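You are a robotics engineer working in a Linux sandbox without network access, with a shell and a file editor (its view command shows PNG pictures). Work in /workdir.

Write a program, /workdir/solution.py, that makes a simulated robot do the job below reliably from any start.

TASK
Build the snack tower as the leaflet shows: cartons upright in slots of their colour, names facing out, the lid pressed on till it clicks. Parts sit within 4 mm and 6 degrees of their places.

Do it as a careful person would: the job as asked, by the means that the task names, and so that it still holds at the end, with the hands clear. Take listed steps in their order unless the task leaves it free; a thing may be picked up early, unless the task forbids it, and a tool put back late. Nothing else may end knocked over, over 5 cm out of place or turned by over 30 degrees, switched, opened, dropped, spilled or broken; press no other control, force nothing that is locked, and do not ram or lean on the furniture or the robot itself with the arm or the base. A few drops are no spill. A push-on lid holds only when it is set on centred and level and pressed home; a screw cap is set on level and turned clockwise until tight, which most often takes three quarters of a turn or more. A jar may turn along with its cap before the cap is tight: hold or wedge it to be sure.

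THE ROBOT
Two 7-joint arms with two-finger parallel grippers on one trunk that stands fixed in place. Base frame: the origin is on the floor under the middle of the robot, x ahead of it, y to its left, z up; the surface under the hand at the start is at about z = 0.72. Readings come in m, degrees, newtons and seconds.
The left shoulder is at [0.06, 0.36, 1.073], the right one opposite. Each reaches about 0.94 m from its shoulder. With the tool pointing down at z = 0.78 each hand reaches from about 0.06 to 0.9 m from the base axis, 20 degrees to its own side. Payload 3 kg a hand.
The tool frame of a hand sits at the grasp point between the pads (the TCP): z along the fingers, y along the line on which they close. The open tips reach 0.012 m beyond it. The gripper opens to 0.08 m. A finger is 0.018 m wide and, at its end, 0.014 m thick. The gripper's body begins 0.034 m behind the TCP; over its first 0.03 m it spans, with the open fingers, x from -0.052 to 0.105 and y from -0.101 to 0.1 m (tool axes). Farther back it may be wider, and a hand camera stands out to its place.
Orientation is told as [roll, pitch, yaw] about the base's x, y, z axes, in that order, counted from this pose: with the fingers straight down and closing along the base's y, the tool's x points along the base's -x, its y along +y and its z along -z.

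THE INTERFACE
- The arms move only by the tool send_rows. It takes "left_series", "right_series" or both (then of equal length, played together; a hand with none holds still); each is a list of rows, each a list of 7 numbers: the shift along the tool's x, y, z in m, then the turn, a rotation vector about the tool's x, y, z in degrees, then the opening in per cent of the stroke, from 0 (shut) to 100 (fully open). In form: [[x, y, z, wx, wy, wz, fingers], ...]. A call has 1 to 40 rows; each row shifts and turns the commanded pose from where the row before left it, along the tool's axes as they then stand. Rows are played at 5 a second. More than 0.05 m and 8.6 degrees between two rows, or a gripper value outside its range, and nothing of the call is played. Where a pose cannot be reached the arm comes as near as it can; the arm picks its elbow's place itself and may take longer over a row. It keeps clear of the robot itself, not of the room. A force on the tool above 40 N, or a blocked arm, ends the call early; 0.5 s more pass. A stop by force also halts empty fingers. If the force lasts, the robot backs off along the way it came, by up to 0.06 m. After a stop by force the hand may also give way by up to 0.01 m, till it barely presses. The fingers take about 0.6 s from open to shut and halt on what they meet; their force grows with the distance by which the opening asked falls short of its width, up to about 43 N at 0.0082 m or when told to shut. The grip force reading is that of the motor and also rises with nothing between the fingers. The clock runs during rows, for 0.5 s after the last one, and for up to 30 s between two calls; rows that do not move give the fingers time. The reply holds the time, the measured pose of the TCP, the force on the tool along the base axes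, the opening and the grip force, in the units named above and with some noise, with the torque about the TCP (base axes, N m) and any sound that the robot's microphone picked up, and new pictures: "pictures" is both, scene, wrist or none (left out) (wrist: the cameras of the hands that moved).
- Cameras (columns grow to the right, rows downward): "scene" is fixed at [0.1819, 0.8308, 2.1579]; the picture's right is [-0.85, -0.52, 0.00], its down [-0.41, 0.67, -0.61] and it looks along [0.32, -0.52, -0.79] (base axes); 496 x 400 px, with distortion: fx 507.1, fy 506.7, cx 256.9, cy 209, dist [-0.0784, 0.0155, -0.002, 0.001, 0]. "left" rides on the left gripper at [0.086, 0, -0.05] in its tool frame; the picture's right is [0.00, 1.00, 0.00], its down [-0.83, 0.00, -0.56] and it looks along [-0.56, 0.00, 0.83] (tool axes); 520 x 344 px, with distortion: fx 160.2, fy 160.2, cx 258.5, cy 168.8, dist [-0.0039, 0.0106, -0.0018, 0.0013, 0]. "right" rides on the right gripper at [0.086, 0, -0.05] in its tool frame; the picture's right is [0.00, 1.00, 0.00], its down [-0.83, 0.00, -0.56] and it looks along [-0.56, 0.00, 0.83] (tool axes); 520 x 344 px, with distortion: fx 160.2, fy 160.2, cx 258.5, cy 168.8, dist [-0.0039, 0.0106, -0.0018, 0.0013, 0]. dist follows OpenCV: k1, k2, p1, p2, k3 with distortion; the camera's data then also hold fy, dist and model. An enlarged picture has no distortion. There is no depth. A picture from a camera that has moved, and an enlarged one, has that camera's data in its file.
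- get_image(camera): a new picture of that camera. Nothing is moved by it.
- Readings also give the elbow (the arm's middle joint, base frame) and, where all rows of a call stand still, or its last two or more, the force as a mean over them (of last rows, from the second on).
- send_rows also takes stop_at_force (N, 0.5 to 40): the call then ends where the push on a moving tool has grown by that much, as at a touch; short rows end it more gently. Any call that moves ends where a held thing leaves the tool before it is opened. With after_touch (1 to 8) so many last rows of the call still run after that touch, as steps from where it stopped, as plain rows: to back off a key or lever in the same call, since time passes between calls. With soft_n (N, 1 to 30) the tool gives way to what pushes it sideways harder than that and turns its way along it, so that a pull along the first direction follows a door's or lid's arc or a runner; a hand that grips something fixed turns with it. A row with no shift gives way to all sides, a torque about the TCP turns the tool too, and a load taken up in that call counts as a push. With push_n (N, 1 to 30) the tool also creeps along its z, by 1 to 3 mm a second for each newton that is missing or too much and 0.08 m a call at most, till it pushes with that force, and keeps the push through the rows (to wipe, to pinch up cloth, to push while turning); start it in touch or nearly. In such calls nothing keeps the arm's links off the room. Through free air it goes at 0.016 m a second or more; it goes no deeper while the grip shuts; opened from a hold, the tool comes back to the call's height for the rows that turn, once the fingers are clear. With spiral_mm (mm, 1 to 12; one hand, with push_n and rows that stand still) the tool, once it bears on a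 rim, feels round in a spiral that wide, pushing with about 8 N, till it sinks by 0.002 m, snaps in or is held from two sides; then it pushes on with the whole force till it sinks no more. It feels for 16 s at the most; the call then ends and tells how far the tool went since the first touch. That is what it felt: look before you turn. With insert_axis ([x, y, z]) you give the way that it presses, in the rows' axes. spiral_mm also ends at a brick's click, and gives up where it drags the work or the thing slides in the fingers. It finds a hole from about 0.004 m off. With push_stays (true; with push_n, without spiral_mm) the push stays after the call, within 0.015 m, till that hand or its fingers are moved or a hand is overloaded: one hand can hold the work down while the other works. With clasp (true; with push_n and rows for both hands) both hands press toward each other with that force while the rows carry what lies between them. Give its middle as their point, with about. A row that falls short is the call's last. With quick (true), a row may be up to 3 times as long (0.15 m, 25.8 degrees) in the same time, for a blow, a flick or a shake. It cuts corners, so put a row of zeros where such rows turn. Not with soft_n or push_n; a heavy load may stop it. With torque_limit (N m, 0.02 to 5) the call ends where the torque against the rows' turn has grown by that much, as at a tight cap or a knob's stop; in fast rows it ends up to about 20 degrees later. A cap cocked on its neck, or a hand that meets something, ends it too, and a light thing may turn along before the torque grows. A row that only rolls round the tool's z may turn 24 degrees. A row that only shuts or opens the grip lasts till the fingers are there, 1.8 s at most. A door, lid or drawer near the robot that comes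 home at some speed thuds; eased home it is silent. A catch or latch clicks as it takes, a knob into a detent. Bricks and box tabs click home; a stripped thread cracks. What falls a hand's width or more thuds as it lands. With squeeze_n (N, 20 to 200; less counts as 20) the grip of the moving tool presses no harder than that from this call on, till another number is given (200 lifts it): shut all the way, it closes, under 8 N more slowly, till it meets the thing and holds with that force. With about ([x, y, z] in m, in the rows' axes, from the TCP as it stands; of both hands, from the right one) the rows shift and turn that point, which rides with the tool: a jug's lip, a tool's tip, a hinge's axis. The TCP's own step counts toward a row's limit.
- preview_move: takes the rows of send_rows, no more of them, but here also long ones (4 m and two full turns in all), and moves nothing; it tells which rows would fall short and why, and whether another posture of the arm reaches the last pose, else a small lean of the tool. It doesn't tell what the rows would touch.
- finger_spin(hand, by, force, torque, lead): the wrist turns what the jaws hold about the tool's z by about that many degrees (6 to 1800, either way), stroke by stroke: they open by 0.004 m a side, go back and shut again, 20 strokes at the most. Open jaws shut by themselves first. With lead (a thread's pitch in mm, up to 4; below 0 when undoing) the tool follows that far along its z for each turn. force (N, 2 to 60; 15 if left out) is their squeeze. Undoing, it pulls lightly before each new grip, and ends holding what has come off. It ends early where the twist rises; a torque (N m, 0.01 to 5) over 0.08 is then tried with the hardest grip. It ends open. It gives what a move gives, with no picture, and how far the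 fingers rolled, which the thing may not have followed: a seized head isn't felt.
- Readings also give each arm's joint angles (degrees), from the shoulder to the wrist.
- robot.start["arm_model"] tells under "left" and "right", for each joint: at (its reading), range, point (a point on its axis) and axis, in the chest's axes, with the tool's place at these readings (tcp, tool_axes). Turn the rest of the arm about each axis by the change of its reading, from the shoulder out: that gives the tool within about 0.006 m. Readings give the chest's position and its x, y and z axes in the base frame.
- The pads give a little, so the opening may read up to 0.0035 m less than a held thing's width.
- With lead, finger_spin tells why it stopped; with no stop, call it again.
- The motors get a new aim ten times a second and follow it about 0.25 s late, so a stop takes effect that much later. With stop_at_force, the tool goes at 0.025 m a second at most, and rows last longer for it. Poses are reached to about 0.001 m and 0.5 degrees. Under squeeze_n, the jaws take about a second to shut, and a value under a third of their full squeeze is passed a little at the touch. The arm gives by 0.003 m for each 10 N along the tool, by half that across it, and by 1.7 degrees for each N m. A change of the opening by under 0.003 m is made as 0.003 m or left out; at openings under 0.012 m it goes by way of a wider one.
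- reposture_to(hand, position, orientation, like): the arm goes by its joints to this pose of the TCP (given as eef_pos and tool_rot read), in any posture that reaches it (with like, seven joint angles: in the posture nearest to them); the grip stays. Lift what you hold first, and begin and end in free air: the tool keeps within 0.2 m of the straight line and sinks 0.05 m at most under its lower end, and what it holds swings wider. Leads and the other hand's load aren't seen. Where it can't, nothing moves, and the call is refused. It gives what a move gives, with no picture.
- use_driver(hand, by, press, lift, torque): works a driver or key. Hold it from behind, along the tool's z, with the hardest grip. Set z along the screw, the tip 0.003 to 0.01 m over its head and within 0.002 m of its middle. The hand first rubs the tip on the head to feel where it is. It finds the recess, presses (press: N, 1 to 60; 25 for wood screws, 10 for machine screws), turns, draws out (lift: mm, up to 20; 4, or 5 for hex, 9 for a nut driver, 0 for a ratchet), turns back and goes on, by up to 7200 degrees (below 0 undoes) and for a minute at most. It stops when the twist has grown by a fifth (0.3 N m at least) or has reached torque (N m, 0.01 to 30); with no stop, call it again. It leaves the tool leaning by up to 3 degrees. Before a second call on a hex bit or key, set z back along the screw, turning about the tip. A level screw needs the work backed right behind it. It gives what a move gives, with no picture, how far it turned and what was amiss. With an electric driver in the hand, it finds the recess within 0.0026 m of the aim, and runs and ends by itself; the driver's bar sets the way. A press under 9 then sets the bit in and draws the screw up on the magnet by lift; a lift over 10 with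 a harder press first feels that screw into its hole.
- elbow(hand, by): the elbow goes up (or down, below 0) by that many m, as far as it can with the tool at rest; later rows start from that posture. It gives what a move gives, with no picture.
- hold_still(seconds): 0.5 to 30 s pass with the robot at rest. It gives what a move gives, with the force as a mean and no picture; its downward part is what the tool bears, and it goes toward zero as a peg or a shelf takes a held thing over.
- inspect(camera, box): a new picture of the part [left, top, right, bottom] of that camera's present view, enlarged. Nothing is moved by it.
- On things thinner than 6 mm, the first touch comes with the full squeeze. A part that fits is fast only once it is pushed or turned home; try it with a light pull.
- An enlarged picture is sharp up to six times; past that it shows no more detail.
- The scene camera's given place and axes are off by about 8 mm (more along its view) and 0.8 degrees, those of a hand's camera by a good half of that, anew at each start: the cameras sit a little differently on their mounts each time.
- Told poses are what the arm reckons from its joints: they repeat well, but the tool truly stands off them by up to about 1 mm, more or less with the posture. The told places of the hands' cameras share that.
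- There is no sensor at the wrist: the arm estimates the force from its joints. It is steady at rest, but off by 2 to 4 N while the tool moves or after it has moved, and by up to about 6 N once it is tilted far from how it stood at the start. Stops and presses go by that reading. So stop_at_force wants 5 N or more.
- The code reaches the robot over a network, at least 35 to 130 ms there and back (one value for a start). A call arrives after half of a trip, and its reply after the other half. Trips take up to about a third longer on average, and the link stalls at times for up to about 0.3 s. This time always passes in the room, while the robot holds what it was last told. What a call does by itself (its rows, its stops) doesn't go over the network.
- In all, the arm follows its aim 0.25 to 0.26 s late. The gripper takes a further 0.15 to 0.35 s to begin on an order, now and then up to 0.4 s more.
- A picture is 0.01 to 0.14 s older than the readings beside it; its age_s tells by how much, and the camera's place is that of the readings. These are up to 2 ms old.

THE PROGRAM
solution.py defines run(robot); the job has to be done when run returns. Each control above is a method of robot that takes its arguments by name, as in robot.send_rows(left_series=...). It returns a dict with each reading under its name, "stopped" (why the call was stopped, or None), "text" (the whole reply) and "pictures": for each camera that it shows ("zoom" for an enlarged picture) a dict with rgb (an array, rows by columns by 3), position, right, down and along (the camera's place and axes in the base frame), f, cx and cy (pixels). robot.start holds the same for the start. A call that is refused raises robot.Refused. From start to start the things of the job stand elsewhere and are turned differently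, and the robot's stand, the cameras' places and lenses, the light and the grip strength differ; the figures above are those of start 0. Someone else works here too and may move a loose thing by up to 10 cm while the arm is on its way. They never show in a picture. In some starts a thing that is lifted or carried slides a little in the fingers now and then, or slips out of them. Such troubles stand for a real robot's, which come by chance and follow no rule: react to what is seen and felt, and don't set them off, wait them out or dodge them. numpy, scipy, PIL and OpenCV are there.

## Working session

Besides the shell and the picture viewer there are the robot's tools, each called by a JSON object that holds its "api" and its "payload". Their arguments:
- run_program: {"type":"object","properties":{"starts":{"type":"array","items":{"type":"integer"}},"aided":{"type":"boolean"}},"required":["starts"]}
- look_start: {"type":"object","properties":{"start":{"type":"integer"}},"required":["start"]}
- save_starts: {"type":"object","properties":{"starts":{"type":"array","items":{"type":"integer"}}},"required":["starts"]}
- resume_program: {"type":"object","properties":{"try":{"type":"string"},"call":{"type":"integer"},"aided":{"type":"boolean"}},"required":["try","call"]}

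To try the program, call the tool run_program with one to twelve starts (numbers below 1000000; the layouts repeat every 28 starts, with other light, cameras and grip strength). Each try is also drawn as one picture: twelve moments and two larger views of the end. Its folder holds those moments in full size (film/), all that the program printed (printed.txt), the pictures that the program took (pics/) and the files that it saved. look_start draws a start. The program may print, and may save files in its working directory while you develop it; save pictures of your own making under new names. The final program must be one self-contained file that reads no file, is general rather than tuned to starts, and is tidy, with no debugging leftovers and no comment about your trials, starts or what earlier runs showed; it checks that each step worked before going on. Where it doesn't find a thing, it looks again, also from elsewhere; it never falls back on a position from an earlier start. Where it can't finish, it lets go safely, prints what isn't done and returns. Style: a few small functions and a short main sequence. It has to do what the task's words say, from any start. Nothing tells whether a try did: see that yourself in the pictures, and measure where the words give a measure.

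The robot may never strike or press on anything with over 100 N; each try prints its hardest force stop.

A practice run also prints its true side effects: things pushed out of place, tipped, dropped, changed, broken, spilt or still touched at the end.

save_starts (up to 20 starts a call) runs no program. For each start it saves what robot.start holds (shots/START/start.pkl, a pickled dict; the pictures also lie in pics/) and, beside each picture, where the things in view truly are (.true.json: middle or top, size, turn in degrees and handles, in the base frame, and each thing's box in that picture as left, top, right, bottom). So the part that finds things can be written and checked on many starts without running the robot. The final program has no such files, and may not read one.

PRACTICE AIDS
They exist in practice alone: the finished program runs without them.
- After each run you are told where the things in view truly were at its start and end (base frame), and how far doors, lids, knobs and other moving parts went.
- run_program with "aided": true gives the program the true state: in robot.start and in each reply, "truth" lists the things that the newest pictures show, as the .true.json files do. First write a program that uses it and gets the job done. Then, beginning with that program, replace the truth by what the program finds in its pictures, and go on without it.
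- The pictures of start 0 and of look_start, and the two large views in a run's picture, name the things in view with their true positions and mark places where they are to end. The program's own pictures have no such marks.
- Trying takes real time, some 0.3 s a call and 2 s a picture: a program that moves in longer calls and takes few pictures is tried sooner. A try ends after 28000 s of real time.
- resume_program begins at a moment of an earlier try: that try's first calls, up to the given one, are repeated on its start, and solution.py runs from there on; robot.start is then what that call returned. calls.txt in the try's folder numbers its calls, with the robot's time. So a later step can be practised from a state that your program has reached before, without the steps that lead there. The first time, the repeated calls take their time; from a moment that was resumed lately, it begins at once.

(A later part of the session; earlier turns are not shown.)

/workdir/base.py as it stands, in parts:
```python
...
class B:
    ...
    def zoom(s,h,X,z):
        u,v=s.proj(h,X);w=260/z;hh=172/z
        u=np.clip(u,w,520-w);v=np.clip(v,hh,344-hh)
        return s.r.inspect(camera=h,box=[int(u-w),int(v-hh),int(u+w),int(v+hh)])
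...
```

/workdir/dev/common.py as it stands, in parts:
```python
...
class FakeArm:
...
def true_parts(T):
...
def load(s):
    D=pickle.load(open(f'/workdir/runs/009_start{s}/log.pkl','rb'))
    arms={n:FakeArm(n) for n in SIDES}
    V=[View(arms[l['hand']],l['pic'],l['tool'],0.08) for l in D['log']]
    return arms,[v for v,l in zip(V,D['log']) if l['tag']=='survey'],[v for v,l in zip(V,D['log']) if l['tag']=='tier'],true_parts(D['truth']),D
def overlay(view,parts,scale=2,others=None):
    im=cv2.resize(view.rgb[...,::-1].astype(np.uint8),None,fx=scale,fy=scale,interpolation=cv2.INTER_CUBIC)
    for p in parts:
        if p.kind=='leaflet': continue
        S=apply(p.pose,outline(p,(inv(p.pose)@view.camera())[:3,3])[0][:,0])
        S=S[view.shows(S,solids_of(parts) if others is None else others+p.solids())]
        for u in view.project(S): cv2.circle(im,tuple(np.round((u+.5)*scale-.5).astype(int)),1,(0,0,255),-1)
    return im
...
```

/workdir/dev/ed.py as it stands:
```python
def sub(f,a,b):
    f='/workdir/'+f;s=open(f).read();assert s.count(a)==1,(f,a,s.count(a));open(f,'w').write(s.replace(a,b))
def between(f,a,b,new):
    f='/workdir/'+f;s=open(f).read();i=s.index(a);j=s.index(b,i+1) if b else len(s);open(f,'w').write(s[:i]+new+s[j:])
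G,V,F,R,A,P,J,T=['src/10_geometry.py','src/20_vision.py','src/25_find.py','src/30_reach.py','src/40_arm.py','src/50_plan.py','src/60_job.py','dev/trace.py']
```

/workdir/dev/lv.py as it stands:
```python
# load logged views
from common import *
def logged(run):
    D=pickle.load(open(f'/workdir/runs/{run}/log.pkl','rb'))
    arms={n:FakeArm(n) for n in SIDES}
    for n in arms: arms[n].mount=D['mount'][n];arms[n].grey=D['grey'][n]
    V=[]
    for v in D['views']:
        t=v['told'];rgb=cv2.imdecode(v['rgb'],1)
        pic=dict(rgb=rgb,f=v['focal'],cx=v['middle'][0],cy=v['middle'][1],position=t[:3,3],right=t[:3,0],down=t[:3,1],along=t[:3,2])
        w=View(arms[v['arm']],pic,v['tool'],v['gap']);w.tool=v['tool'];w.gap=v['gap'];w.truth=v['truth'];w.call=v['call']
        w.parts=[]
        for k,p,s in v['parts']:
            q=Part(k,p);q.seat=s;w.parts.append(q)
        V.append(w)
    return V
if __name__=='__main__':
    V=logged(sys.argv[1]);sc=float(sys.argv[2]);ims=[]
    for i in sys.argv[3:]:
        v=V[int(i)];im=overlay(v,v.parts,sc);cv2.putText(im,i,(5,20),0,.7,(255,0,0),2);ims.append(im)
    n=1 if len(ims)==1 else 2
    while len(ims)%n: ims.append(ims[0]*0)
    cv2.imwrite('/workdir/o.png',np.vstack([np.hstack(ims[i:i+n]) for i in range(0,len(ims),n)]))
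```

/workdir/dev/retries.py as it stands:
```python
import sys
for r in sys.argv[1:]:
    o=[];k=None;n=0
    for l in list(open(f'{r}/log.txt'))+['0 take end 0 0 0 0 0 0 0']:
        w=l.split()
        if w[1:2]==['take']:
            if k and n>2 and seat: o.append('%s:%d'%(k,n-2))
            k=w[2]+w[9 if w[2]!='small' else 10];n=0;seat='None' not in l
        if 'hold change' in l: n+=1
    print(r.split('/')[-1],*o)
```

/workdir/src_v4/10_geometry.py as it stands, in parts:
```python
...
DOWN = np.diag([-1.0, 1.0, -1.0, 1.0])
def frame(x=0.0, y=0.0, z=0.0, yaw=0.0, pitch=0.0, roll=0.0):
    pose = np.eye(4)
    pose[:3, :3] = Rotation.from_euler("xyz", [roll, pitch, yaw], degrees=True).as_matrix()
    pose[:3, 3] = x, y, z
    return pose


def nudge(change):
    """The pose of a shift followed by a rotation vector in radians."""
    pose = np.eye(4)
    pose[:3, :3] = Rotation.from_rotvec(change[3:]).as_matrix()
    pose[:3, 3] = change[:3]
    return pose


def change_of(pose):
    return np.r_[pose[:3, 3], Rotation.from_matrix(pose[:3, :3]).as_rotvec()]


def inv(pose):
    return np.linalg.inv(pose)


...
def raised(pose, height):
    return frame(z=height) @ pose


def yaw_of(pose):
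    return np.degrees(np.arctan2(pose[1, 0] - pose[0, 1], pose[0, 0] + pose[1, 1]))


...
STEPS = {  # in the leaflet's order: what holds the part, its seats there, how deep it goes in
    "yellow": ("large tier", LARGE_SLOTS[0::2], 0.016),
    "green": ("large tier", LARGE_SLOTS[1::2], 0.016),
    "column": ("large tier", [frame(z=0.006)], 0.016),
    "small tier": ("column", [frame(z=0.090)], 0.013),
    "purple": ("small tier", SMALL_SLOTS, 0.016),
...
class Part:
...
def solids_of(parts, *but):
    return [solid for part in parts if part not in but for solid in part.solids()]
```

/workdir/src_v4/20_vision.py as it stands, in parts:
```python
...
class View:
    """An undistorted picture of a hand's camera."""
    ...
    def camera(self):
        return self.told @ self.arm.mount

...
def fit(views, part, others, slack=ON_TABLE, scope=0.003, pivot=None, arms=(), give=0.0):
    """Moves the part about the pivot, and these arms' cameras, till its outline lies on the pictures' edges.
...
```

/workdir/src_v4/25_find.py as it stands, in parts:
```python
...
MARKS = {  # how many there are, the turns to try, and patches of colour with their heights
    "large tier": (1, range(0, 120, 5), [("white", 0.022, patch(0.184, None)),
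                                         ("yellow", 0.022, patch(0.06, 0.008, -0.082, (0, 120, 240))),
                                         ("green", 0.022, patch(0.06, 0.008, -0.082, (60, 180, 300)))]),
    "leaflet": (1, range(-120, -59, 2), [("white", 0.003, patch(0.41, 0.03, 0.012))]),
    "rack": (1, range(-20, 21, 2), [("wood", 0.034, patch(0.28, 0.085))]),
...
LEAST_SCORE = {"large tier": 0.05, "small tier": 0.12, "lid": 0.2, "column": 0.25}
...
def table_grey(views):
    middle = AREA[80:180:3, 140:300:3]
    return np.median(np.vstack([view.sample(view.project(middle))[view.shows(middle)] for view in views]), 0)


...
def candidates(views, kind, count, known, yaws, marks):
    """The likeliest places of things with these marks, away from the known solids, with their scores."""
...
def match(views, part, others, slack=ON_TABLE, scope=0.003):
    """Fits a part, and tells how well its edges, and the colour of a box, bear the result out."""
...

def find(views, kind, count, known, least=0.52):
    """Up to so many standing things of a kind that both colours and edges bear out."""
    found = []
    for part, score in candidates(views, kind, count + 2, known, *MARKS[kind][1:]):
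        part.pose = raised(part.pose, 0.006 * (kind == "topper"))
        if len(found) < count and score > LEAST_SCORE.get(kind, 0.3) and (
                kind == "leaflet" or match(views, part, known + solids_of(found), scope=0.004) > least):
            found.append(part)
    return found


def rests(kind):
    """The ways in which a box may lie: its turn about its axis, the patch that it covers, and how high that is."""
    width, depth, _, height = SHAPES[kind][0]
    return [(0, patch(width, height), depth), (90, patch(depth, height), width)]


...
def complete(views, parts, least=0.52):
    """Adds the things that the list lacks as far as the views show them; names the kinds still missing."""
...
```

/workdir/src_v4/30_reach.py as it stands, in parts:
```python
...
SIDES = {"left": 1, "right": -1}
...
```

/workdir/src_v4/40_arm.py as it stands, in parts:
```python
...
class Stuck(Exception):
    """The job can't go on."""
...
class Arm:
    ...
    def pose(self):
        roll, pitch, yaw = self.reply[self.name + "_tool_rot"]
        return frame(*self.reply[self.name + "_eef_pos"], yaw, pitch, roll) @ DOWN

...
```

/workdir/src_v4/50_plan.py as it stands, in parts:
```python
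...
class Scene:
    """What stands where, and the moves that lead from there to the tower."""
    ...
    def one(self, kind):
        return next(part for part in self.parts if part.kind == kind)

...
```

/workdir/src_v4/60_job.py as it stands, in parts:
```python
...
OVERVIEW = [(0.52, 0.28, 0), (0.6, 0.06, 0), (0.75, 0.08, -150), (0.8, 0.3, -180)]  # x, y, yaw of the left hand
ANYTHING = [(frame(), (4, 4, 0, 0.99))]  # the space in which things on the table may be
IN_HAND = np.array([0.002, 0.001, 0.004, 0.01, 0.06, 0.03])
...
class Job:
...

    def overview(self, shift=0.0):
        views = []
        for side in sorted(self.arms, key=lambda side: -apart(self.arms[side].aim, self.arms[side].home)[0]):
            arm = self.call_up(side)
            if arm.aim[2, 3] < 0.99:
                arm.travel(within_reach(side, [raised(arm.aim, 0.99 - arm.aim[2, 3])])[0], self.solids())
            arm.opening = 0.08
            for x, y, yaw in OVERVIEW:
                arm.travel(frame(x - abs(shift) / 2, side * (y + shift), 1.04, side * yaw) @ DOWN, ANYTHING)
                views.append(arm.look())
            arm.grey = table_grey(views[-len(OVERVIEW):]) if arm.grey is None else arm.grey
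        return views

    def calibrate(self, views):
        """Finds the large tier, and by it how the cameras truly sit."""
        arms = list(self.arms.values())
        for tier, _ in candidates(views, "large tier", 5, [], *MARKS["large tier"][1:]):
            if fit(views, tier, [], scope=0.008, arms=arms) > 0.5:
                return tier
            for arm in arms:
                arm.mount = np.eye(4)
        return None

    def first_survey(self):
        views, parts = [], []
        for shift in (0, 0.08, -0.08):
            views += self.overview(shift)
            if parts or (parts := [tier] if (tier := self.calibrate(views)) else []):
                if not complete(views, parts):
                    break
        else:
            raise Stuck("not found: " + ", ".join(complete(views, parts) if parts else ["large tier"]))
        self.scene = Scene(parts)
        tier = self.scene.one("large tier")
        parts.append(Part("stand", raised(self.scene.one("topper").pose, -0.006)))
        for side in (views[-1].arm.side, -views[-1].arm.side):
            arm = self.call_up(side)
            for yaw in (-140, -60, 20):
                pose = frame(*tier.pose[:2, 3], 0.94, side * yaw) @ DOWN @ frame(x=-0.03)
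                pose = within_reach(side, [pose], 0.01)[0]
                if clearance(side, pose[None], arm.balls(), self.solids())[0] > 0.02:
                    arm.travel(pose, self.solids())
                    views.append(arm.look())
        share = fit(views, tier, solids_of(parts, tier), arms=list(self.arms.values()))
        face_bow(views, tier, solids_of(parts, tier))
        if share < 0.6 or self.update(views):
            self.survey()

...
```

```bash
cd /workdir/dev && cat > pv.py <<'EOF'
# views from the pictures that a try saved
from common import *
import json
def _cam(j):
    t=frame(*j['position']);t[:3,:3]=Rotation.from_matrix(np.column_stack([j[a] for a in('right','down','along')])).as_matrix();return t
CAM=frame(.086,0,-.05);CAM[:3,:3]=Rotation.from_matrix(np.column_stack([[0,1,0],[-.826,0,-.5635],[-.5635,0,.826]])).as_matrix()
def pictured(run,hands,gap=.08):
    arms={n[0]:FakeArm(n) for n in SIDES};V=[]
    for f,h in zip(sorted(glob.glob(f'/workdir/runs/{run}/pics/*zoom.png')),hands):
        j=json.load(open(f[:-3]+'json'));j['rgb']=cv2.imread(f)[...,::-1];tool=_cam(j)@inv(CAM)
        v=View(arms[h],j,tool,gap);v.tool=tool;v.file=f[-12:];V.append(v)
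    return arms,V
EOF
cat > t_15.py <<'EOF'
from pv import *
arms,V=pictured('035_start15','llllrrrrrrrrllllllllrrrr')
print([tuple(v.tool[:2,3].round(2)) for v in V][::4])
arms['l'].grey=table_grey(V[:4]);arms['r'].grey=table_grey(V[4:8])
W=V[:8]
for tier,_ in candidates(W,'large tier',5,[],*MARKS['large tier'][1:]):
    print(fit(W,tier,[],scope=.008,arms=list(arms.values())),tier.pose[:3,3]);break
parts=[tier];print(complete(W,parts))
for p in parts: print(p.kind,p.pose[:3,3].round(3),round(yaw_of(p.pose)),'%.2f'%match(W,copy(p),solids_of(parts,p)) if p.kind!='leaflet' else '')
for p,s in candidates(W,'yellow',6,solids_of(parts[:5]),*MARKS['yellow'][1:]): print('yellow',p.pose[:2,3],yaw_of(p.pose),s,match(W,p,solids_of(parts[:5]),scope=.004))
for p,s in candidates(W,'column',6,solids_of(parts[:5]),*MARKS['column'][1:]): print('column',p.pose[:2,3],yaw_of(p.pose),s,match(W,p,solids_of(parts[:5]),scope=.004))
cv2.imwrite('/workdir/o.png',np.vstack([np.hstack([overlay(V[i],parts,1.5) for i in r]) for r in((1,2),(5,6))]))
EOF
OMP_NUM_THREADS=1 python3 t_15.py
```

```text
[(np.float64(0.52), np.float64(0.28)), (np.float64(0.52), np.float64(-0.28)), (np.float64(0.48), np.float64(-0.36)), (np.float64(0.48), np.float64(0.36)), (np.float64(0.48), np.float64(0.2)), (np.float64(0.48), np.float64(-0.2))]
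0.8426189507930053 [ 0.80498274 -0.0699847   0.72      ]
['column']
large tier [ 0.805 -0.07   0.72 ] 30 0.84
leaflet [ 0.93  -0.129  0.72 ] -90 
rack [ 0.715 -0.523  0.72 ] 0 0.99
small tier [ 0.834 -0.32   0.72 ] 6 0.83
lid [ 0.643 -0.226  0.72 ] 0 0.97
yellow [0.679 0.063 0.72 ] 80 0.92
yellow [0.775 0.11  0.72 ] 86 0.90
yellow [ 0.573 -0.089  0.72 ] 13 0.62
green [ 0.65  -0.047  0.72 ] 38 0.96
green [0.599 0.136 0.72 ] 97 0.94
green [0.613 0.055 0.72 ] 106 0.94
purple [ 0.568 -0.016  0.72 ] 75 0.90
purple [ 0.727 -0.391  0.72 ] 40 0.94
purple [ 0.606 -0.393  0.72 ] 131 0.95
purple [ 0.766 -0.215  0.72 ] 30 0.95
topper [ 0.676 -0.346  0.726] -89 0.87
yellow [0.678 0.063] 78.0 0.6568311452865601 0.9150943396226415
yellow [0.777 0.111] 89.99999999999999 0.6472563743591309 0.9001203369434416
yellow [ 0.57 -0.09] 0.0 0.42829832434654236 0.6189320388349514
yellow [ 0.54  -0.207] 18.0 0.3997868299484253 0.955470737913486
yellow [ 0.567 -0.114] 42.0 0.14269544184207916 0.5457875457875457
yellow [ 0.549 -0.183] 108.0 0.11526133865118027 0.6191677175283733
column [ 0.567 -0.093] 18.0 0.494944766163826 0.9225225225225225
column [0.678 0.063] 48.00000000000001 0.2956794947385788 0.5902061855670103
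column [0.777 0.111] 48.00000000000001 0.2839115373790264 0.5004452359750667
column [ 0.543 -0.204] 42.0 0.1799915712326765 0.5305164319248826
column [0.765 0.084] 72.0 0.0746148219332099 0.40636042402826855
column [0.693 0.087] 48.00000000000001 0.06160586792975664 0.47323704333050126
```

View /workdir/o.png

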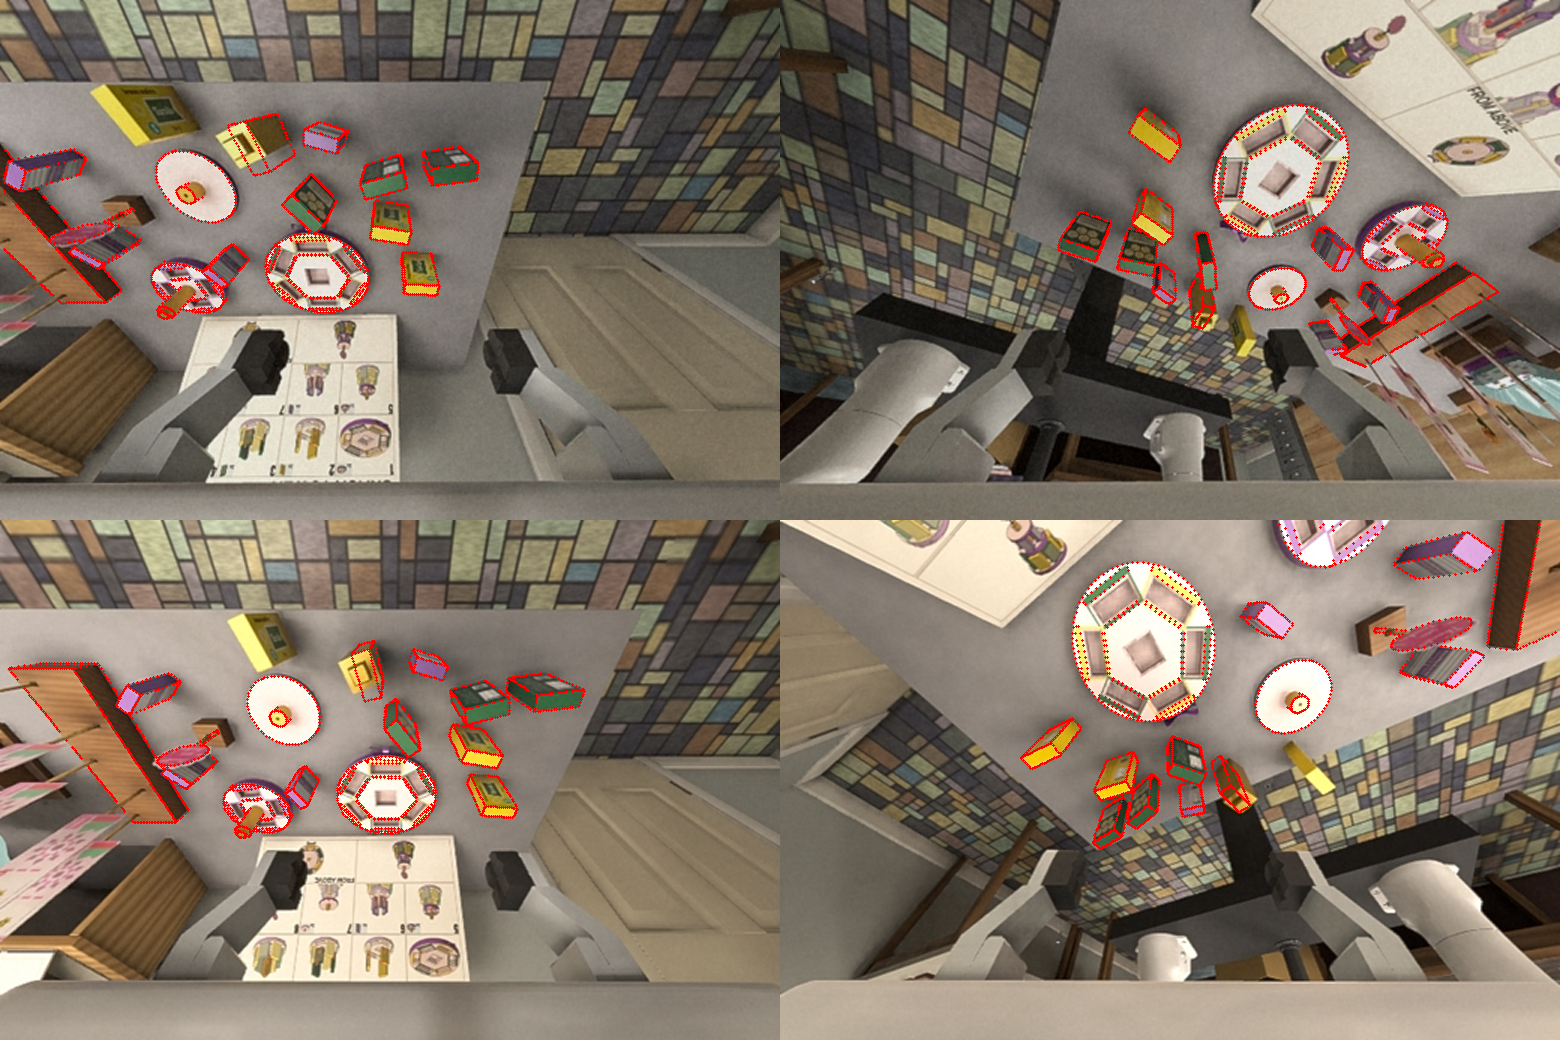

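```bash
cd /workdir && python3 - <<'EOF'
exec(open('dev/ed.py').read())
between(F,'def find(views','def rests(','''def find(views, kind, count, known, least=0.52):
    """Up to so many standing things of a kind: those that colours and edges bear out best."""
    merits = {}
    for part, score in candidates(views, kind, count + 2, known, *MARKS[kind][1:]):
        part.pose = raised(part.pose, 0.006 * (kind == "topper"))
        if score > LEAST_SCORE.get(kind, 0.3):
            share = 1 if kind == "leaflet" else match(views, part, known + solids_of(merits), scope=0.004)
            if share > least:
                merits[part] = share + score
    return sorted(merits, key=merits.get, reverse=True)[:count]


''')
between(J,'    def first_survey','        self.scene = Scene(parts)','''    def first_survey(self):
        views, missing = [], ["large tier"]
        for shift in SHIFTS:
            views = views[-2 * len(OVERVIEW):] + self.overview(shift)
            if tier := self.calibrate(views):
                parts = [tier]
                if not (missing := complete(views, parts, SURE) and complete(views, parts)):
                    break
        else:
            raise Stuck("not found: " + ", ".join(missing))
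''')
sub(J,'''        tier = self.scene.one("large tier")
        parts.append(Part("stand"''','''        parts.append(Part("stand"''')
sub(J,'''        for shift in (0, 0.08, -0.08):
            views += self.overview(shift)
            self.missing''','''        for shift in SHIFTS:
            views = views[-2 * len(OVERVIEW):] + self.overview(shift)
            self.missing''')
sub(J,'''ANYTHING = ''','''SHIFTS = 0, 0.08, -0.08  # how far to the side of these places the hands look in each round
ANYTHING = ''')
sub(J,'def overview(self, shift=0.0)','def overview(self, shift)')
EOF
cat > dev/t_survey.py <<'EOF'
from lv import *
from pv import pictured
SURE=.68
def test(r,W,truth):
    arms=list({id(v.arm):v.arm for v in W}.values())
    for a in arms: a.mount=np.eye(4)
    for i,(tier,s) in enumerate(candidates(W,'large tier',5,[],*MARKS['large tier'][1:])):
        if fit(W,tier,[],scope=.008,arms=arms)>.5: break
        for a in arms: a.mount=np.eye(4)
    parts=[tier];m1=complete(W,parts,SURE);m=m1 and complete(W,parts);o=[]
    for p in parts[1:]:
        if p.kind in STEPS and truth:
            d=min([np.linalg.norm(t.pose[:2,3]-p.pose[:2,3]) for t in truth if t.kind==p.kind]+[1])
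            if d>.004: o.append('OFF %s %.3f'%(p.kind,d))
    sh=[(match(W,copy(p),solids_of(parts,p)),p.kind) for p in parts if p.kind!='leaflet']
    d={p.kind:p for p in parts}
    print(r,i,'lenient',m1,'missing',m,*o,'worst %.2f %s'%min(sh),'leaf-rack',(d['leaflet'].pose-d['rack'].pose)[:2,3].round(2) if 'rack' in d and 'leaflet' in d else '',flush=True)
for r in sys.argv[1:]:
    if glob.glob(f'/workdir/runs/{r}/log.pkl'):
        V=logged(r);test(r,V[:8],true_parts(V[5].truth) if V[5].truth else None)
    else:
        arms,V=pictured(r,'llllrrrr');arms['l'].grey=table_grey(V[:4]);arms['r'].grey=table_grey(V[4:8]);test(r,V,None)
EOF
cd dev; export OMP_NUM_THREADS=1; (python3 t_survey.py $(cd ../runs; ls -d 035_* 036_* 034_* 033_*) > /tmp/s1.txt 2>&1 & python3 t_survey.py $(cd ../runs; ls -d 025_* 021_* 022_* 030_* 032_*) > /tmp/s2.txt 2>&1; wait); cat /tmp/s1.txt /tmp/s2.txt
```

```text
033_start84 0 lenient [] missing [] worst 0.84 small tier leaf-rack [0.23 0.35]
033_start85 0 lenient [] missing [] worst 0.85 small tier leaf-rack [0.24 0.37]
033_start86 0 lenient [] missing [] worst 0.83 yellow leaf-rack [0.22 0.35]
033_start87 0 lenient ['small tier', 'lid', 'yellow', 'yellow', 'column', 'purple'] missing ['lid'] OFF yellow 0.005 OFF green 0.006 OFF green 0.005 OFF purple 0.005 OFF topper 0.005 OFF small tier 0.005 OFF yellow 0.004 OFF purple 0.010 worst 0.58 small tier leaf-rack [0.23 0.36]
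033_start88 0 lenient [] missing [] worst 0.85 topper leaf-rack [0.22 0.36]
033_start89 0 lenient [] missing [] worst 0.82 topper leaf-rack [0.23 0.32]
033_start90 0 lenient [] missing [] worst 0.80 small tier leaf-rack [0.24 0.45]
033_start91 0 lenient [] missing [] worst 0.78 small tier leaf-rack [0.22 0.4 ]
033_start92 0 lenient [] missing [] worst 0.75 small tier leaf-rack [0.23 0.38]
033_start93 0 lenient [] missing [] worst 0.84 small tier leaf-rack [0.23 0.37]
033_start94 0 lenient [] missing [] worst 0.85 small tier leaf-rack [0.23 0.43]
033_start95 0 lenient [] missing [] worst 0.85 large tier leaf-rack [0.22 0.29]
034_start115 0 lenient [] missing [] worst 0.83 small tier leaf-rack [0.24 0.36]
034_start84 0 lenient [] missing [] worst 0.85 small tier leaf-rack [0.23 0.35]
034_start87 0 lenient ['small tier', 'lid', 'yellow', 'yellow', 'column', 'purple'] missing ['lid'] OFF yellow 0.005 OFF green 0.006 OFF green 0.005 OFF purple 0.009 OFF topper 0.005 OFF small tier 0.006 OFF yellow 0.005 OFF column 0.004 worst 0.58 yellow leaf-rack [0.23 0.36]
034_start88 0 lenient [] missing [] worst 0.86 topper leaf-rack [0.22 0.36]
035_start14 0 lenient [] missing [] worst 0.80 small tier leaf-rack [0.24 0.34]
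035_start15 0 lenient [] missing [] worst 0.83 small tier leaf-rack [0.21 0.39]
035_start16 0 lenient [] missing [] worst 0.83 topper leaf-rack [0.24 0.38]
035_start17 0 lenient [] missing [] worst 0.77 topper leaf-rack [0.23 0.28]
035_start18 0 lenient [] missing [] worst 0.83 topper leaf-rack [0.22 0.3 ]
035_start19 0 lenient [] missing [] worst 0.83 topper leaf-rack [0.22 0.38]
035_start20 0 lenient [] missing [] worst 0.84 topper leaf-rack [0.22 0.24]
036_start14 0 lenient ['rack'] missing [] worst 0.80 small tier leaf-rack [0.24 0.34]
036_start15 0 lenient [] missing [] worst 0.82 small tier leaf-rack [0.21 0.39]
036_start19 0 lenient [] missing [] worst 0.83 topper leaf-rack [0.22 0.38]
021_start29 0 lenient [] missing [] worst 0.75 small tier leaf-rack [0.24 0.37]
021_start35 0 lenient [] missing [] worst 0.80 topper leaf-rack [0.22 0.4 ]
022_start0 0 lenient [] missing [] worst 0.77 small tier leaf-rack [0.23 0.35]
022_start10 0 lenient [] missing [] worst 0.78 topper leaf-rack [0.23 0.43]
022_start12 0 lenient [] missing [] worst 0.82 small tier leaf-rack [0.23 0.36]
022_start3 0 lenient [] missing [] worst 0.79 small tier leaf-rack [0.24 0.35]
025_start28 0 lenient [] missing [] worst 0.83 small tier leaf-rack [0.23 0.35]
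025_start30 0 lenient [] missing [] worst 0.83 large tier leaf-rack [0.22 0.35]
025_start31 0 lenient [] missing [] worst 0.82 topper leaf-rack [0.23 0.35]
025_start32 0 lenient [] missing [] worst 0.80 large tier leaf-rack [0.22 0.36]
025_start33 0 lenient [] missing [] worst 0.78 topper leaf-rack [0.23 0.32]
025_start34 0 lenient [] missing [] worst 0.81 small tier leaf-rack [0.24 0.45]
025_start36 0 lenient [] missing [] worst 0.85 large tier leaf-rack [0.23 0.38]
025_start37 0 lenient [] missing [] worst 0.76 small tier leaf-rack [0.23 0.37]
025_start38 0 lenient [] missing [] worst 0.80 topper leaf-rack [0.23 0.43]
025_start39 1 lenient [] missing [] worst 0.79 large tier leaf-rack [0.22 0.3 ]
025_start40 0 lenient [] missing [] worst 0.81 topper leaf-rack [0.23 0.36]
025_start41 0 lenient [] missing [] worst 0.85 small tier leaf-rack [0.24 0.34]
030_start57 0 lenient [] missing [] worst 0.76 small tier leaf-rack [0.24 0.37]
030_start58 0 lenient [] missing [] worst 0.84 green leaf-rack [0.22 0.34]
030_start61 0 lenient [] missing [] worst 0.85 topper leaf-rack [0.23 0.32]
030_start62 0 lenient [] missing [] worst 0.78 small tier leaf-rack [0.24 0.46]
030_start63 0 lenient [] missing [] worst 0.79 topper leaf-rack [0.22 0.4 ]
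030_start66 0 lenient [] missing [] worst 0.79 topper leaf-rack [0.23 0.43]
032_start56 0 lenient [] missing [] worst 0.83 small tier leaf-rack [0.23 0.34]
032_start59 0 lenient ['rack'] missing [] worst 0.66 rack leaf-rack [0.23 0.35]
032_start64 0 lenient ['small tier'] missing [] worst 0.67 small tier leaf-rack [0.23 0.37]
032_start67 0 lenient [] missing [] worst 0.85 large tier leaf-rack [0.22 0.29]
```

```bash
cd /workdir && grep -H "fit calibrate\|fit first_survey" runs/03[0-6]_*/log.txt runs/02[1-5]_*/log.txt | awk '{split($1,a,"/"); if($4=="calibrate") c[a[2]]=c[a[2]]" "$7; else print a[2], c[a[2]], "->", $7}' | sort -k2,2n | head -14; head -34 runs/034_start87/log.txt | grep -v " view " | cut -c1-150; cat > dev/t_mount.py <<'EOF'
from common import *
M=[]
for f in sorted(glob.glob('/workdir/runs/03[3-6]_*/log.pkl')):
    D=pickle.load(open(f,'rb'))
    for n in SIDES:
        c=change_of(D['mount'][n]);M.append(c)
        if '87' in f: print(f[-22:-8],n,(c[:3]*1000).round(1),np.degrees(c[3:]).round(2))
M=np.array(M);print(M[:,:3].std(0)*1000,np.degrees(M[:,3:]).std(0),abs(M[:,:3]).max(0)*1000,np.degrees(abs(M[:,3:])).max(0))
EOF
cd dev; python3 t_mount.py
```

```text
025_start39  0.20 0.79 -> 0.86
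033_start87  0.65 -> 0.91
034_start87  0.65 -> 0.89
032_start64  0.75 -> 0.83
025_start37  0.78 -> 0.85
022_start0  0.80 -> 0.87
025_start32  0.80 -> 0.87
021_start29  0.81 -> 0.87
033_start92  0.81 -> 0.87
021_start35  0.82 -> 0.88
022_start10  0.82 -> 0.86
022_start3  0.82 -> 0.87
030_start57  0.82 -> 0.87
030_start63  0.82 -> 0.88
   0.0 first_survey call 0
  35.8     fit calibrate large tier 0.65 [2.6 3.6 0.0 | 0.0 0.0 -2.8] ERR [-2.9 -4.4  0. ] yaw 0 tilt 0/0
  35.8     fit find small tier 0.57 [-4.5 1.8 0.0 | 0.0 0.0 -0.2] ERR [-1.  -4.9  0.5] yaw -90 tilt 0/0
  35.8     fit find lid 0.51 [-2.5 4.0 0.0 | 0.0 0.0 0.1] ERR [2.5 4.  0. ] yaw 90 tilt 0/0
  35.8     fit find yellow 0.61 [0.3 4.1 0.0 | 0.0 0.0 -2.5] ERR [-4.8 -2.8  0. ] yaw -172 tilt 0/0
  35.8     fit find column 0.64 [3.3 -0.3 0.0 | 0.0 0.0 -1.4] ERR [1.3 4.  0.5] yaw 178 tilt 0/0
  60.3     elbow right [0.2749, -0.3488, 1.319] [-8.8, 28.2, 32.1, 88.6, -15.7, 67.6, -123.7]
  81.6     elbow left [0.2781, 0.357, 1.3159] [-12.4, 29.3, 36.9, 88.5, -18.3, 68.6, -122.5]
  86.3     elbow left [0.2849, 0.4091, 1.3053] [-21.3, 31.2, 25.8, 82.2, -14.1, 69.8, -173.8]
  87.3     fit find lid 0.64 [-3.9 -4.6 0.0 | 0.0 0.0 1.1] ERR [-1.9 -4.6  0. ] yaw 91 tilt 0/0
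 109.1     elbow left [0.004, 0.365, 1.395] [-10.7, -24.0, -10.5, 137.3, -4.6, 66.4, -18.4]
 117.3     elbow right [0.316, -0.286, 1.263] [11.4, 40.3, 15.2, 80.3, -11.1, 61.0, -111.5]
ns/033_start87 left [ 2.8 -7.1 -2.9] [ 0.31 -0.54  0.28]
ns/033_start87 right [-6.9 -0.3  4.4] [ 0.16 -0.76 -0.22]
ns/034_start87 left [ 2.8 -7.  -2.9] [ 0.31 -0.54  0.25]
ns/034_start87 right [-6.5 -0.8  4.3] [ 0.08 -0.84 -0.22]
[3.23205584 2.75201883 4.33781502] [0.30750381 0.3241899  0.25148205] [ 6.89260752  7.06562887 13.93004497] [0.75455975 0.83872825 0.54409753]
```

```bash
cd /workdir/dev && cat > t_cal3.py <<'EOF'
from lv import *
rng=np.random.default_rng(int(sys.argv[1]));SIG=np.r_[.0032,.0032,.005,np.radians([.35,.35,.3])]*1.5
PLANS={'8':[.008],'8,8':[.008]*2,'12,8':[.012,.008],'8,8,8':[.008]*3,'12,12,6':[.012,.012,.006],'16,8':[.016,.008]}
res={k:[] for k in PLANS}
for r in sys.argv[2:]:
    V=logged(r);W=V[:8];T=[p for p in V[15].parts if p.kind=='large tier'][0] if 0 else true_parts(V[5].truth)[0]
    arms=list({id(v.arm):v.arm for v in W}.values());true=[v.camera() for v in W]
    for rep in range(3):
        E={id(a):nudge(rng.normal(size=6)*SIG) for a in arms}
        for v,c in zip(W,true): v.told=c@inv(E[id(v.arm)])
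        for a in arms: a.mount=np.eye(4)
        C=[p for p,s in candidates(W,'large tier',3,[],*MARKS['large tier'][1:])]
        for k,plan in PLANS.items():
            for c in C:
                t=copy(c)
                for a in arms: a.mount=np.eye(4)
                for s in plan: sh=fit(W,t,[],scope=s,arms=arms)
                if sh>.5: break
            e=max(np.linalg.norm(v.camera()[:3,3]+.4*v.camera()[:3,2]-c[:3,3]-.4*c[:3,2]) for v,c in zip(W,true))
            res[k].append((sh,e))
for k,x in res.items():
    x=np.array(x);print(k,len(x),'share<.5',(x[:,0]<.5).sum(),'share<.72',(x[:,0]<.72).sum(),'err>4mm',(x[:,1]>.004).sum(),'median %.1f'%(1000*np.median(x[:,1])))
EOF
export OMP_NUM_THREADS=1; (timeout 560 python3 t_cal3.py 1 $(cd ../runs; ls -d 033_*) > /tmp/c1.txt 2>&1 & timeout 560 python3 t_cal3.py 2 $(cd ../runs; ls -d 025_*) > /tmp/c2.txt 2>&1; wait); cat /tmp/c1.txt /tmp/c2.txt
```

```text
8 36 share<.5 0 share<.72 7 err>4mm 7 median 0.5
8,8 36 share<.5 0 share<.72 2 err>4mm 2 median 0.5
12,8 36 share<.5 0 share<.72 2 err>4mm 2 median 0.5
8,8,8 36 share<.5 0 share<.72 2 err>4mm 2 median 0.6
12,12,6 36 share<.5 0 share<.72 2 err>4mm 2 median 0.6
16,8 36 share<.5 0 share<.72 2 err>4mm 2 median 0.5
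8 36 share<.5 0 share<.72 6 err>4mm 8 median 0.7
8,8 36 share<.5 0 share<.72 1 err>4mm 2 median 0.7
12,8 36 share<.5 0 share<.72 0 err>4mm 0 median 0.6
8,8,8 36 share<.5 0 share<.72 0 err>4mm 0 median 0.6
12,12,6 36 share<.5 0 share<.72 0 err>4mm 0 median 0.6
16,8 36 share<.5 0 share<.72 0 err>4mm 0 median 0.6
```

```bash
cd /workdir && python3 - <<'EOF'
exec(open('dev/ed.py').read())
sub(J,'''            if fit(views, tier, [], scope=0.008, arms=arms) > 0.5:''','''            fit(views, tier, [], scope=0.012, arms=arms)
            if fit(views, tier, [], scope=0.008, arms=arms) > 0.5:''')
EOF
cat > dev/t_list.py <<'EOF'
from pv import *
from pv import _cam
import os
r=sys.argv[1];o=[]
for f in sorted(glob.glob(f'/workdir/runs/{r}/pics/*zoom.json')):
    t=_cam(json.load(open(f)))@inv(CAM)@DOWN
    o.append((os.path.basename(f)[:3],t))
for i,(n,t) in enumerate(o):
    near=sum(np.linalg.norm(t[:3,3]-u[:3,3])<.02 for _,u in o[max(0,i-3):i+4])
    if near>=4 or (i+1<len(o) and any(sum(np.linalg.norm(o[j][1][:3,3]-u[:3,3])<.02 for _,u in o[j:j+4])>=4 for j in range(max(i-9,0),min(i+3,len(o))))): print(n,t[:3,3].round(4),'yaw %.1f tilt %.1f'%(yaw_of(t),np.degrees(np.arccos(min(1,t[2,2])))))
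EOF
cd dev; python3 t_list.py 035_start14; echo; python3 t_list.py 035_start19
```

```text
232 [ 0.8285 -0.1072  0.8473] yaw 88.4 tilt 19.8
235 [0.7872 0.0886 0.8469] yaw 31.1 tilt 19.7
241 [ 0.7629 -0.1064  0.8584] yaw -1.3 tilt 20.0
244 [ 0.7643 -0.1059  0.839 ] yaw -1.7 tilt 19.4
248 [ 0.7646 -0.1066  0.8386] yaw -2.6 tilt 18.7
252 [ 0.7645 -0.1067  0.8414] yaw -2.5 tilt 17.7
256 [ 0.766  -0.1064  0.8384] yaw -2.8 tilt 17.3
261 [ 0.7621 -0.1066  0.8396] yaw -2.3 tilt 19.9
265 [ 0.7642 -0.1034  0.8409] yaw -2.3 tilt 16.7
269 [ 0.7652 -0.1089  0.842 ] yaw -2.3 tilt 16.2
273 [ 0.7686 -0.1073  0.8431] yaw -3.1 tilt 19.0
278 [0.787  0.0889 0.8315] yaw 30.5 tilt 20.0
284 [0.7888 0.09   0.8466] yaw 30.6 tilt 18.7
287 [0.5206 0.2796 1.0419] yaw -0.0 tilt 0.1
289 [0.6004 0.0599 1.0422] yaw -0.1 tilt 0.1
291 [0.7487 0.0803 1.0418] yaw -149.9 tilt 0.2
293 [0.7984 0.301  1.0422] yaw -179.9 tilt 0.2
321 [ 0.7652 -0.1062  0.8393] yaw -2.5 tilt 16.9
328 [ 0.7645 -0.1063  0.8509] yaw -2.7 tilt 18.4

052 [0.6547 0.0451 0.8409] yaw 167.5 tilt 0.5
059 [ 0.7907 -0.1921  0.8977] yaw 117.5 tilt 0.3
062 [ 0.7918 -0.1912  0.8323] yaw 117.6 tilt 0.3
067 [ 0.7924 -0.1905  0.8346] yaw 117.1 tilt 0.3
072 [ 0.7918 -0.1905  0.8344] yaw 117.9 tilt 0.6
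076 [ 0.7943 -0.1902  0.8353] yaw 117.4 tilt 0.6
083 [ 0.7915 -0.1923  0.8472] yaw 117.9 tilt 0.8
087 [0.7273 0.1797 0.8435] yaw -120.3 tilt 9.7
094 [ 0.694  -0.1309  0.9009] yaw -2.8 tilt 10.2
097 [ 0.6953 -0.1299  0.8369] yaw -2.9 tilt 9.9
104 [ 0.6959 -0.1298  0.8502] yaw -2.8 tilt 10.0
111 [0.7415 0.1069 0.8411] yaw 56.5 tilt 9.7
116 [ 0.7951 -0.0787  0.8974] yaw 57.5 tilt 10.0
120 [ 0.795  -0.0797  0.8324] yaw 57.5 tilt 10.0
124 [ 0.7949 -0.0791  0.8368] yaw 58.4 tilt 10.0
128 [ 0.7942 -0.0805  0.8368] yaw 57.4 tilt 10.4
133 [ 0.7925 -0.0808  0.8392] yaw 56.4 tilt 11.1
137 [ 0.7951 -0.0832  0.8367] yaw 56.4 tilt 11.2
141 [ 0.7923 -0.0847  0.8372] yaw 56.8 tilt 12.0
146 [ 0.7934 -0.0825  0.8372] yaw 56.3 tilt 11.5
150 [ 0.7899 -0.0818  0.8369] yaw 56.0 tilt 12.7
156 [0.7423 0.1069 0.8261] yaw 57.0 tilt 10.0
161 [0.7404 0.103  0.8555] yaw 56.9 tilt 12.7
164 [ 0.5194 -0.2795  1.0412] yaw -0.1 tilt 0.2
167 [ 0.5995 -0.059   1.0397] yaw -0.0 tilt 0.2
169 [ 0.7505 -0.0795  1.0403] yaw 150.1 tilt 0.2
171 [ 0.8005 -0.2992  1.04  ] yaw 179.7 tilt 0.2
```

```bash
cd /workdir && python3 - <<'EOF'
import cv2,numpy as np
def tile(r,n,box,s):
    im=cv2.imread(f'runs/{r}/pics/{n:03d}_zoom.png')[box[1]:box[3],box[0]:box[2]]
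    im=cv2.resize(im,None,fx=s,fy=s,interpolation=cv2.INTER_CUBIC);cv2.putText(im,str(n),(4,18),0,.6,(255,0,0),2);return im
b=(170,90,350,300)
rows=[np.hstack([tile('035_start14',n,b,2) for n in (241,244,252,269)]),np.hstack([tile('035_start19',n,b,2) for n in (116,120,128,141)])]
cv2.imwrite('o.png',np.vstack(rows))
EOF
sed -n 168,205p runs/035_start14/calls.txt | tr '\n' ';'; python3 dev/retries.py runs/036_*; awk '/take column/{n++} /take small/{n=0} n' runs/036_start14/log.txt | cut -c1-170 | head -24
```

```text
168 355.2 s send_rows;169 358.6 s send_rows;170 358.6 s inspect;171 360.1 s send_rows;172 362.2 s send_rows;173 363.7 s send_rows;174 365.5 s send_rows;175 366.2 s send_rows;176 366.3 s inspect;177 373.6 s send_rows;178 374.9 s elbow;179 375.9 s send_rows;180 383.5 s send_rows;181 383.5 s inspect;182 384.6 s send_rows;183 387.1 s send_rows;184 388.7 s send_rows;185 393.9 s send_rows;186 395.3 s elbow;187 396.2 s send_rows;188 396.3 s inspect;189 397.3 s send_rows;190 400.9 s send_rows;191 401.0 s inspect;192 402.2 s send_rows;193 404.4 s send_rows;194 405.8 s send_rows;195 407.6 s send_rows;196 408.4 s send_rows;197 408.4 s inspect;198 415.1 s send_rows;199 421.7 s send_rows;200 421.8 s inspect;201 422.8 s send_rows;202 425.6 s send_rows;203 427.3 s send_rows;204 431.4 s send_rows;205 431.5 s inspect;036_start14
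036_start15
036_start19
 332.1 take column cost 1.5 side 1 tilt 20 w36 (0.7861 0.0883 0.7200 y31.1 t0.0) -> 0 (0.7630 -0.1056 0.7260 y-1.2 t0.0) call 162
 345.4   view 41 call 165 left (0.7864 0.0886 0.8435 y31.1 t19.9) gap 0.0475 elb 19 aimerr [-0.2 0.1 0.5 | 0.1 0.1 0.0]
 345.4     fit confirm column 0.78 [1.5 0.2 0.0 | 0.0 0.0 -0.2] ERR [1.3 1.2 0.5] yaw -90 tilt 0/0
 350.8 put_in call 168
 355.0   view 42 call 170 left (0.7627 -0.1051 0.8545 y-1.3 t20.3) gap 0.036 elb 1 aimerr [0.6 0.4 1.0 | -0.2 -0.2 0.1]
 355.0     fit measure_load column 0.87 [0.4 -0.2 1.2 | -0.4 -0.4 0.5] ERR [0.9 0.2 0.2] yaw -90 tilt 0/1
 355.0     hold change [0.4 -0.2 1.2 | -0.4 -0.4 0.5] ERR [0.9 0.2 0.2] yaw -90 tilt 0/1
 355.0     fit confirm large tier 0.68 [-0.3 0.4 0.0 | 0.0 0.0 0.1] ERR [ 0.4 -0.1  0. ] yaw -0 tilt 0/0
 357.9   view 43 call 173 left (0.7639 -0.1054 0.8342 y-1.4 t19.8) gap 0.036 elb 1 aimerr [-0.1 0.1 0.5 | 0.0 -0.2 -0.2]
 357.9     fit measure_load column 0.89 [-0.3 -0.0 -0.2 | 0.1 0.0 -0.6] ERR [1.6 0.8 0.7] yaw -91 tilt 0/0
 357.9     hold change [-0.3 -0.0 -0.2 | 0.1 0.0 -0.6] ERR [1.6 0.8 0.7] yaw -91 tilt 0/0
 365.3   view 44 call 179 left (0.7639 -0.1052 0.8485 y-0.9 t19.7) gap 0.042 elb 1 aimerr [0.0 0.0 0.2 | -0.0 -0.1 -0.0]
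 365.3     fit put_in column 0.91 [0.5 0.6 -0.1 | 0.6 -0.7 -0.9] ERR [ 0.5 -0.2  0.4] yaw 179 tilt 0/1
```

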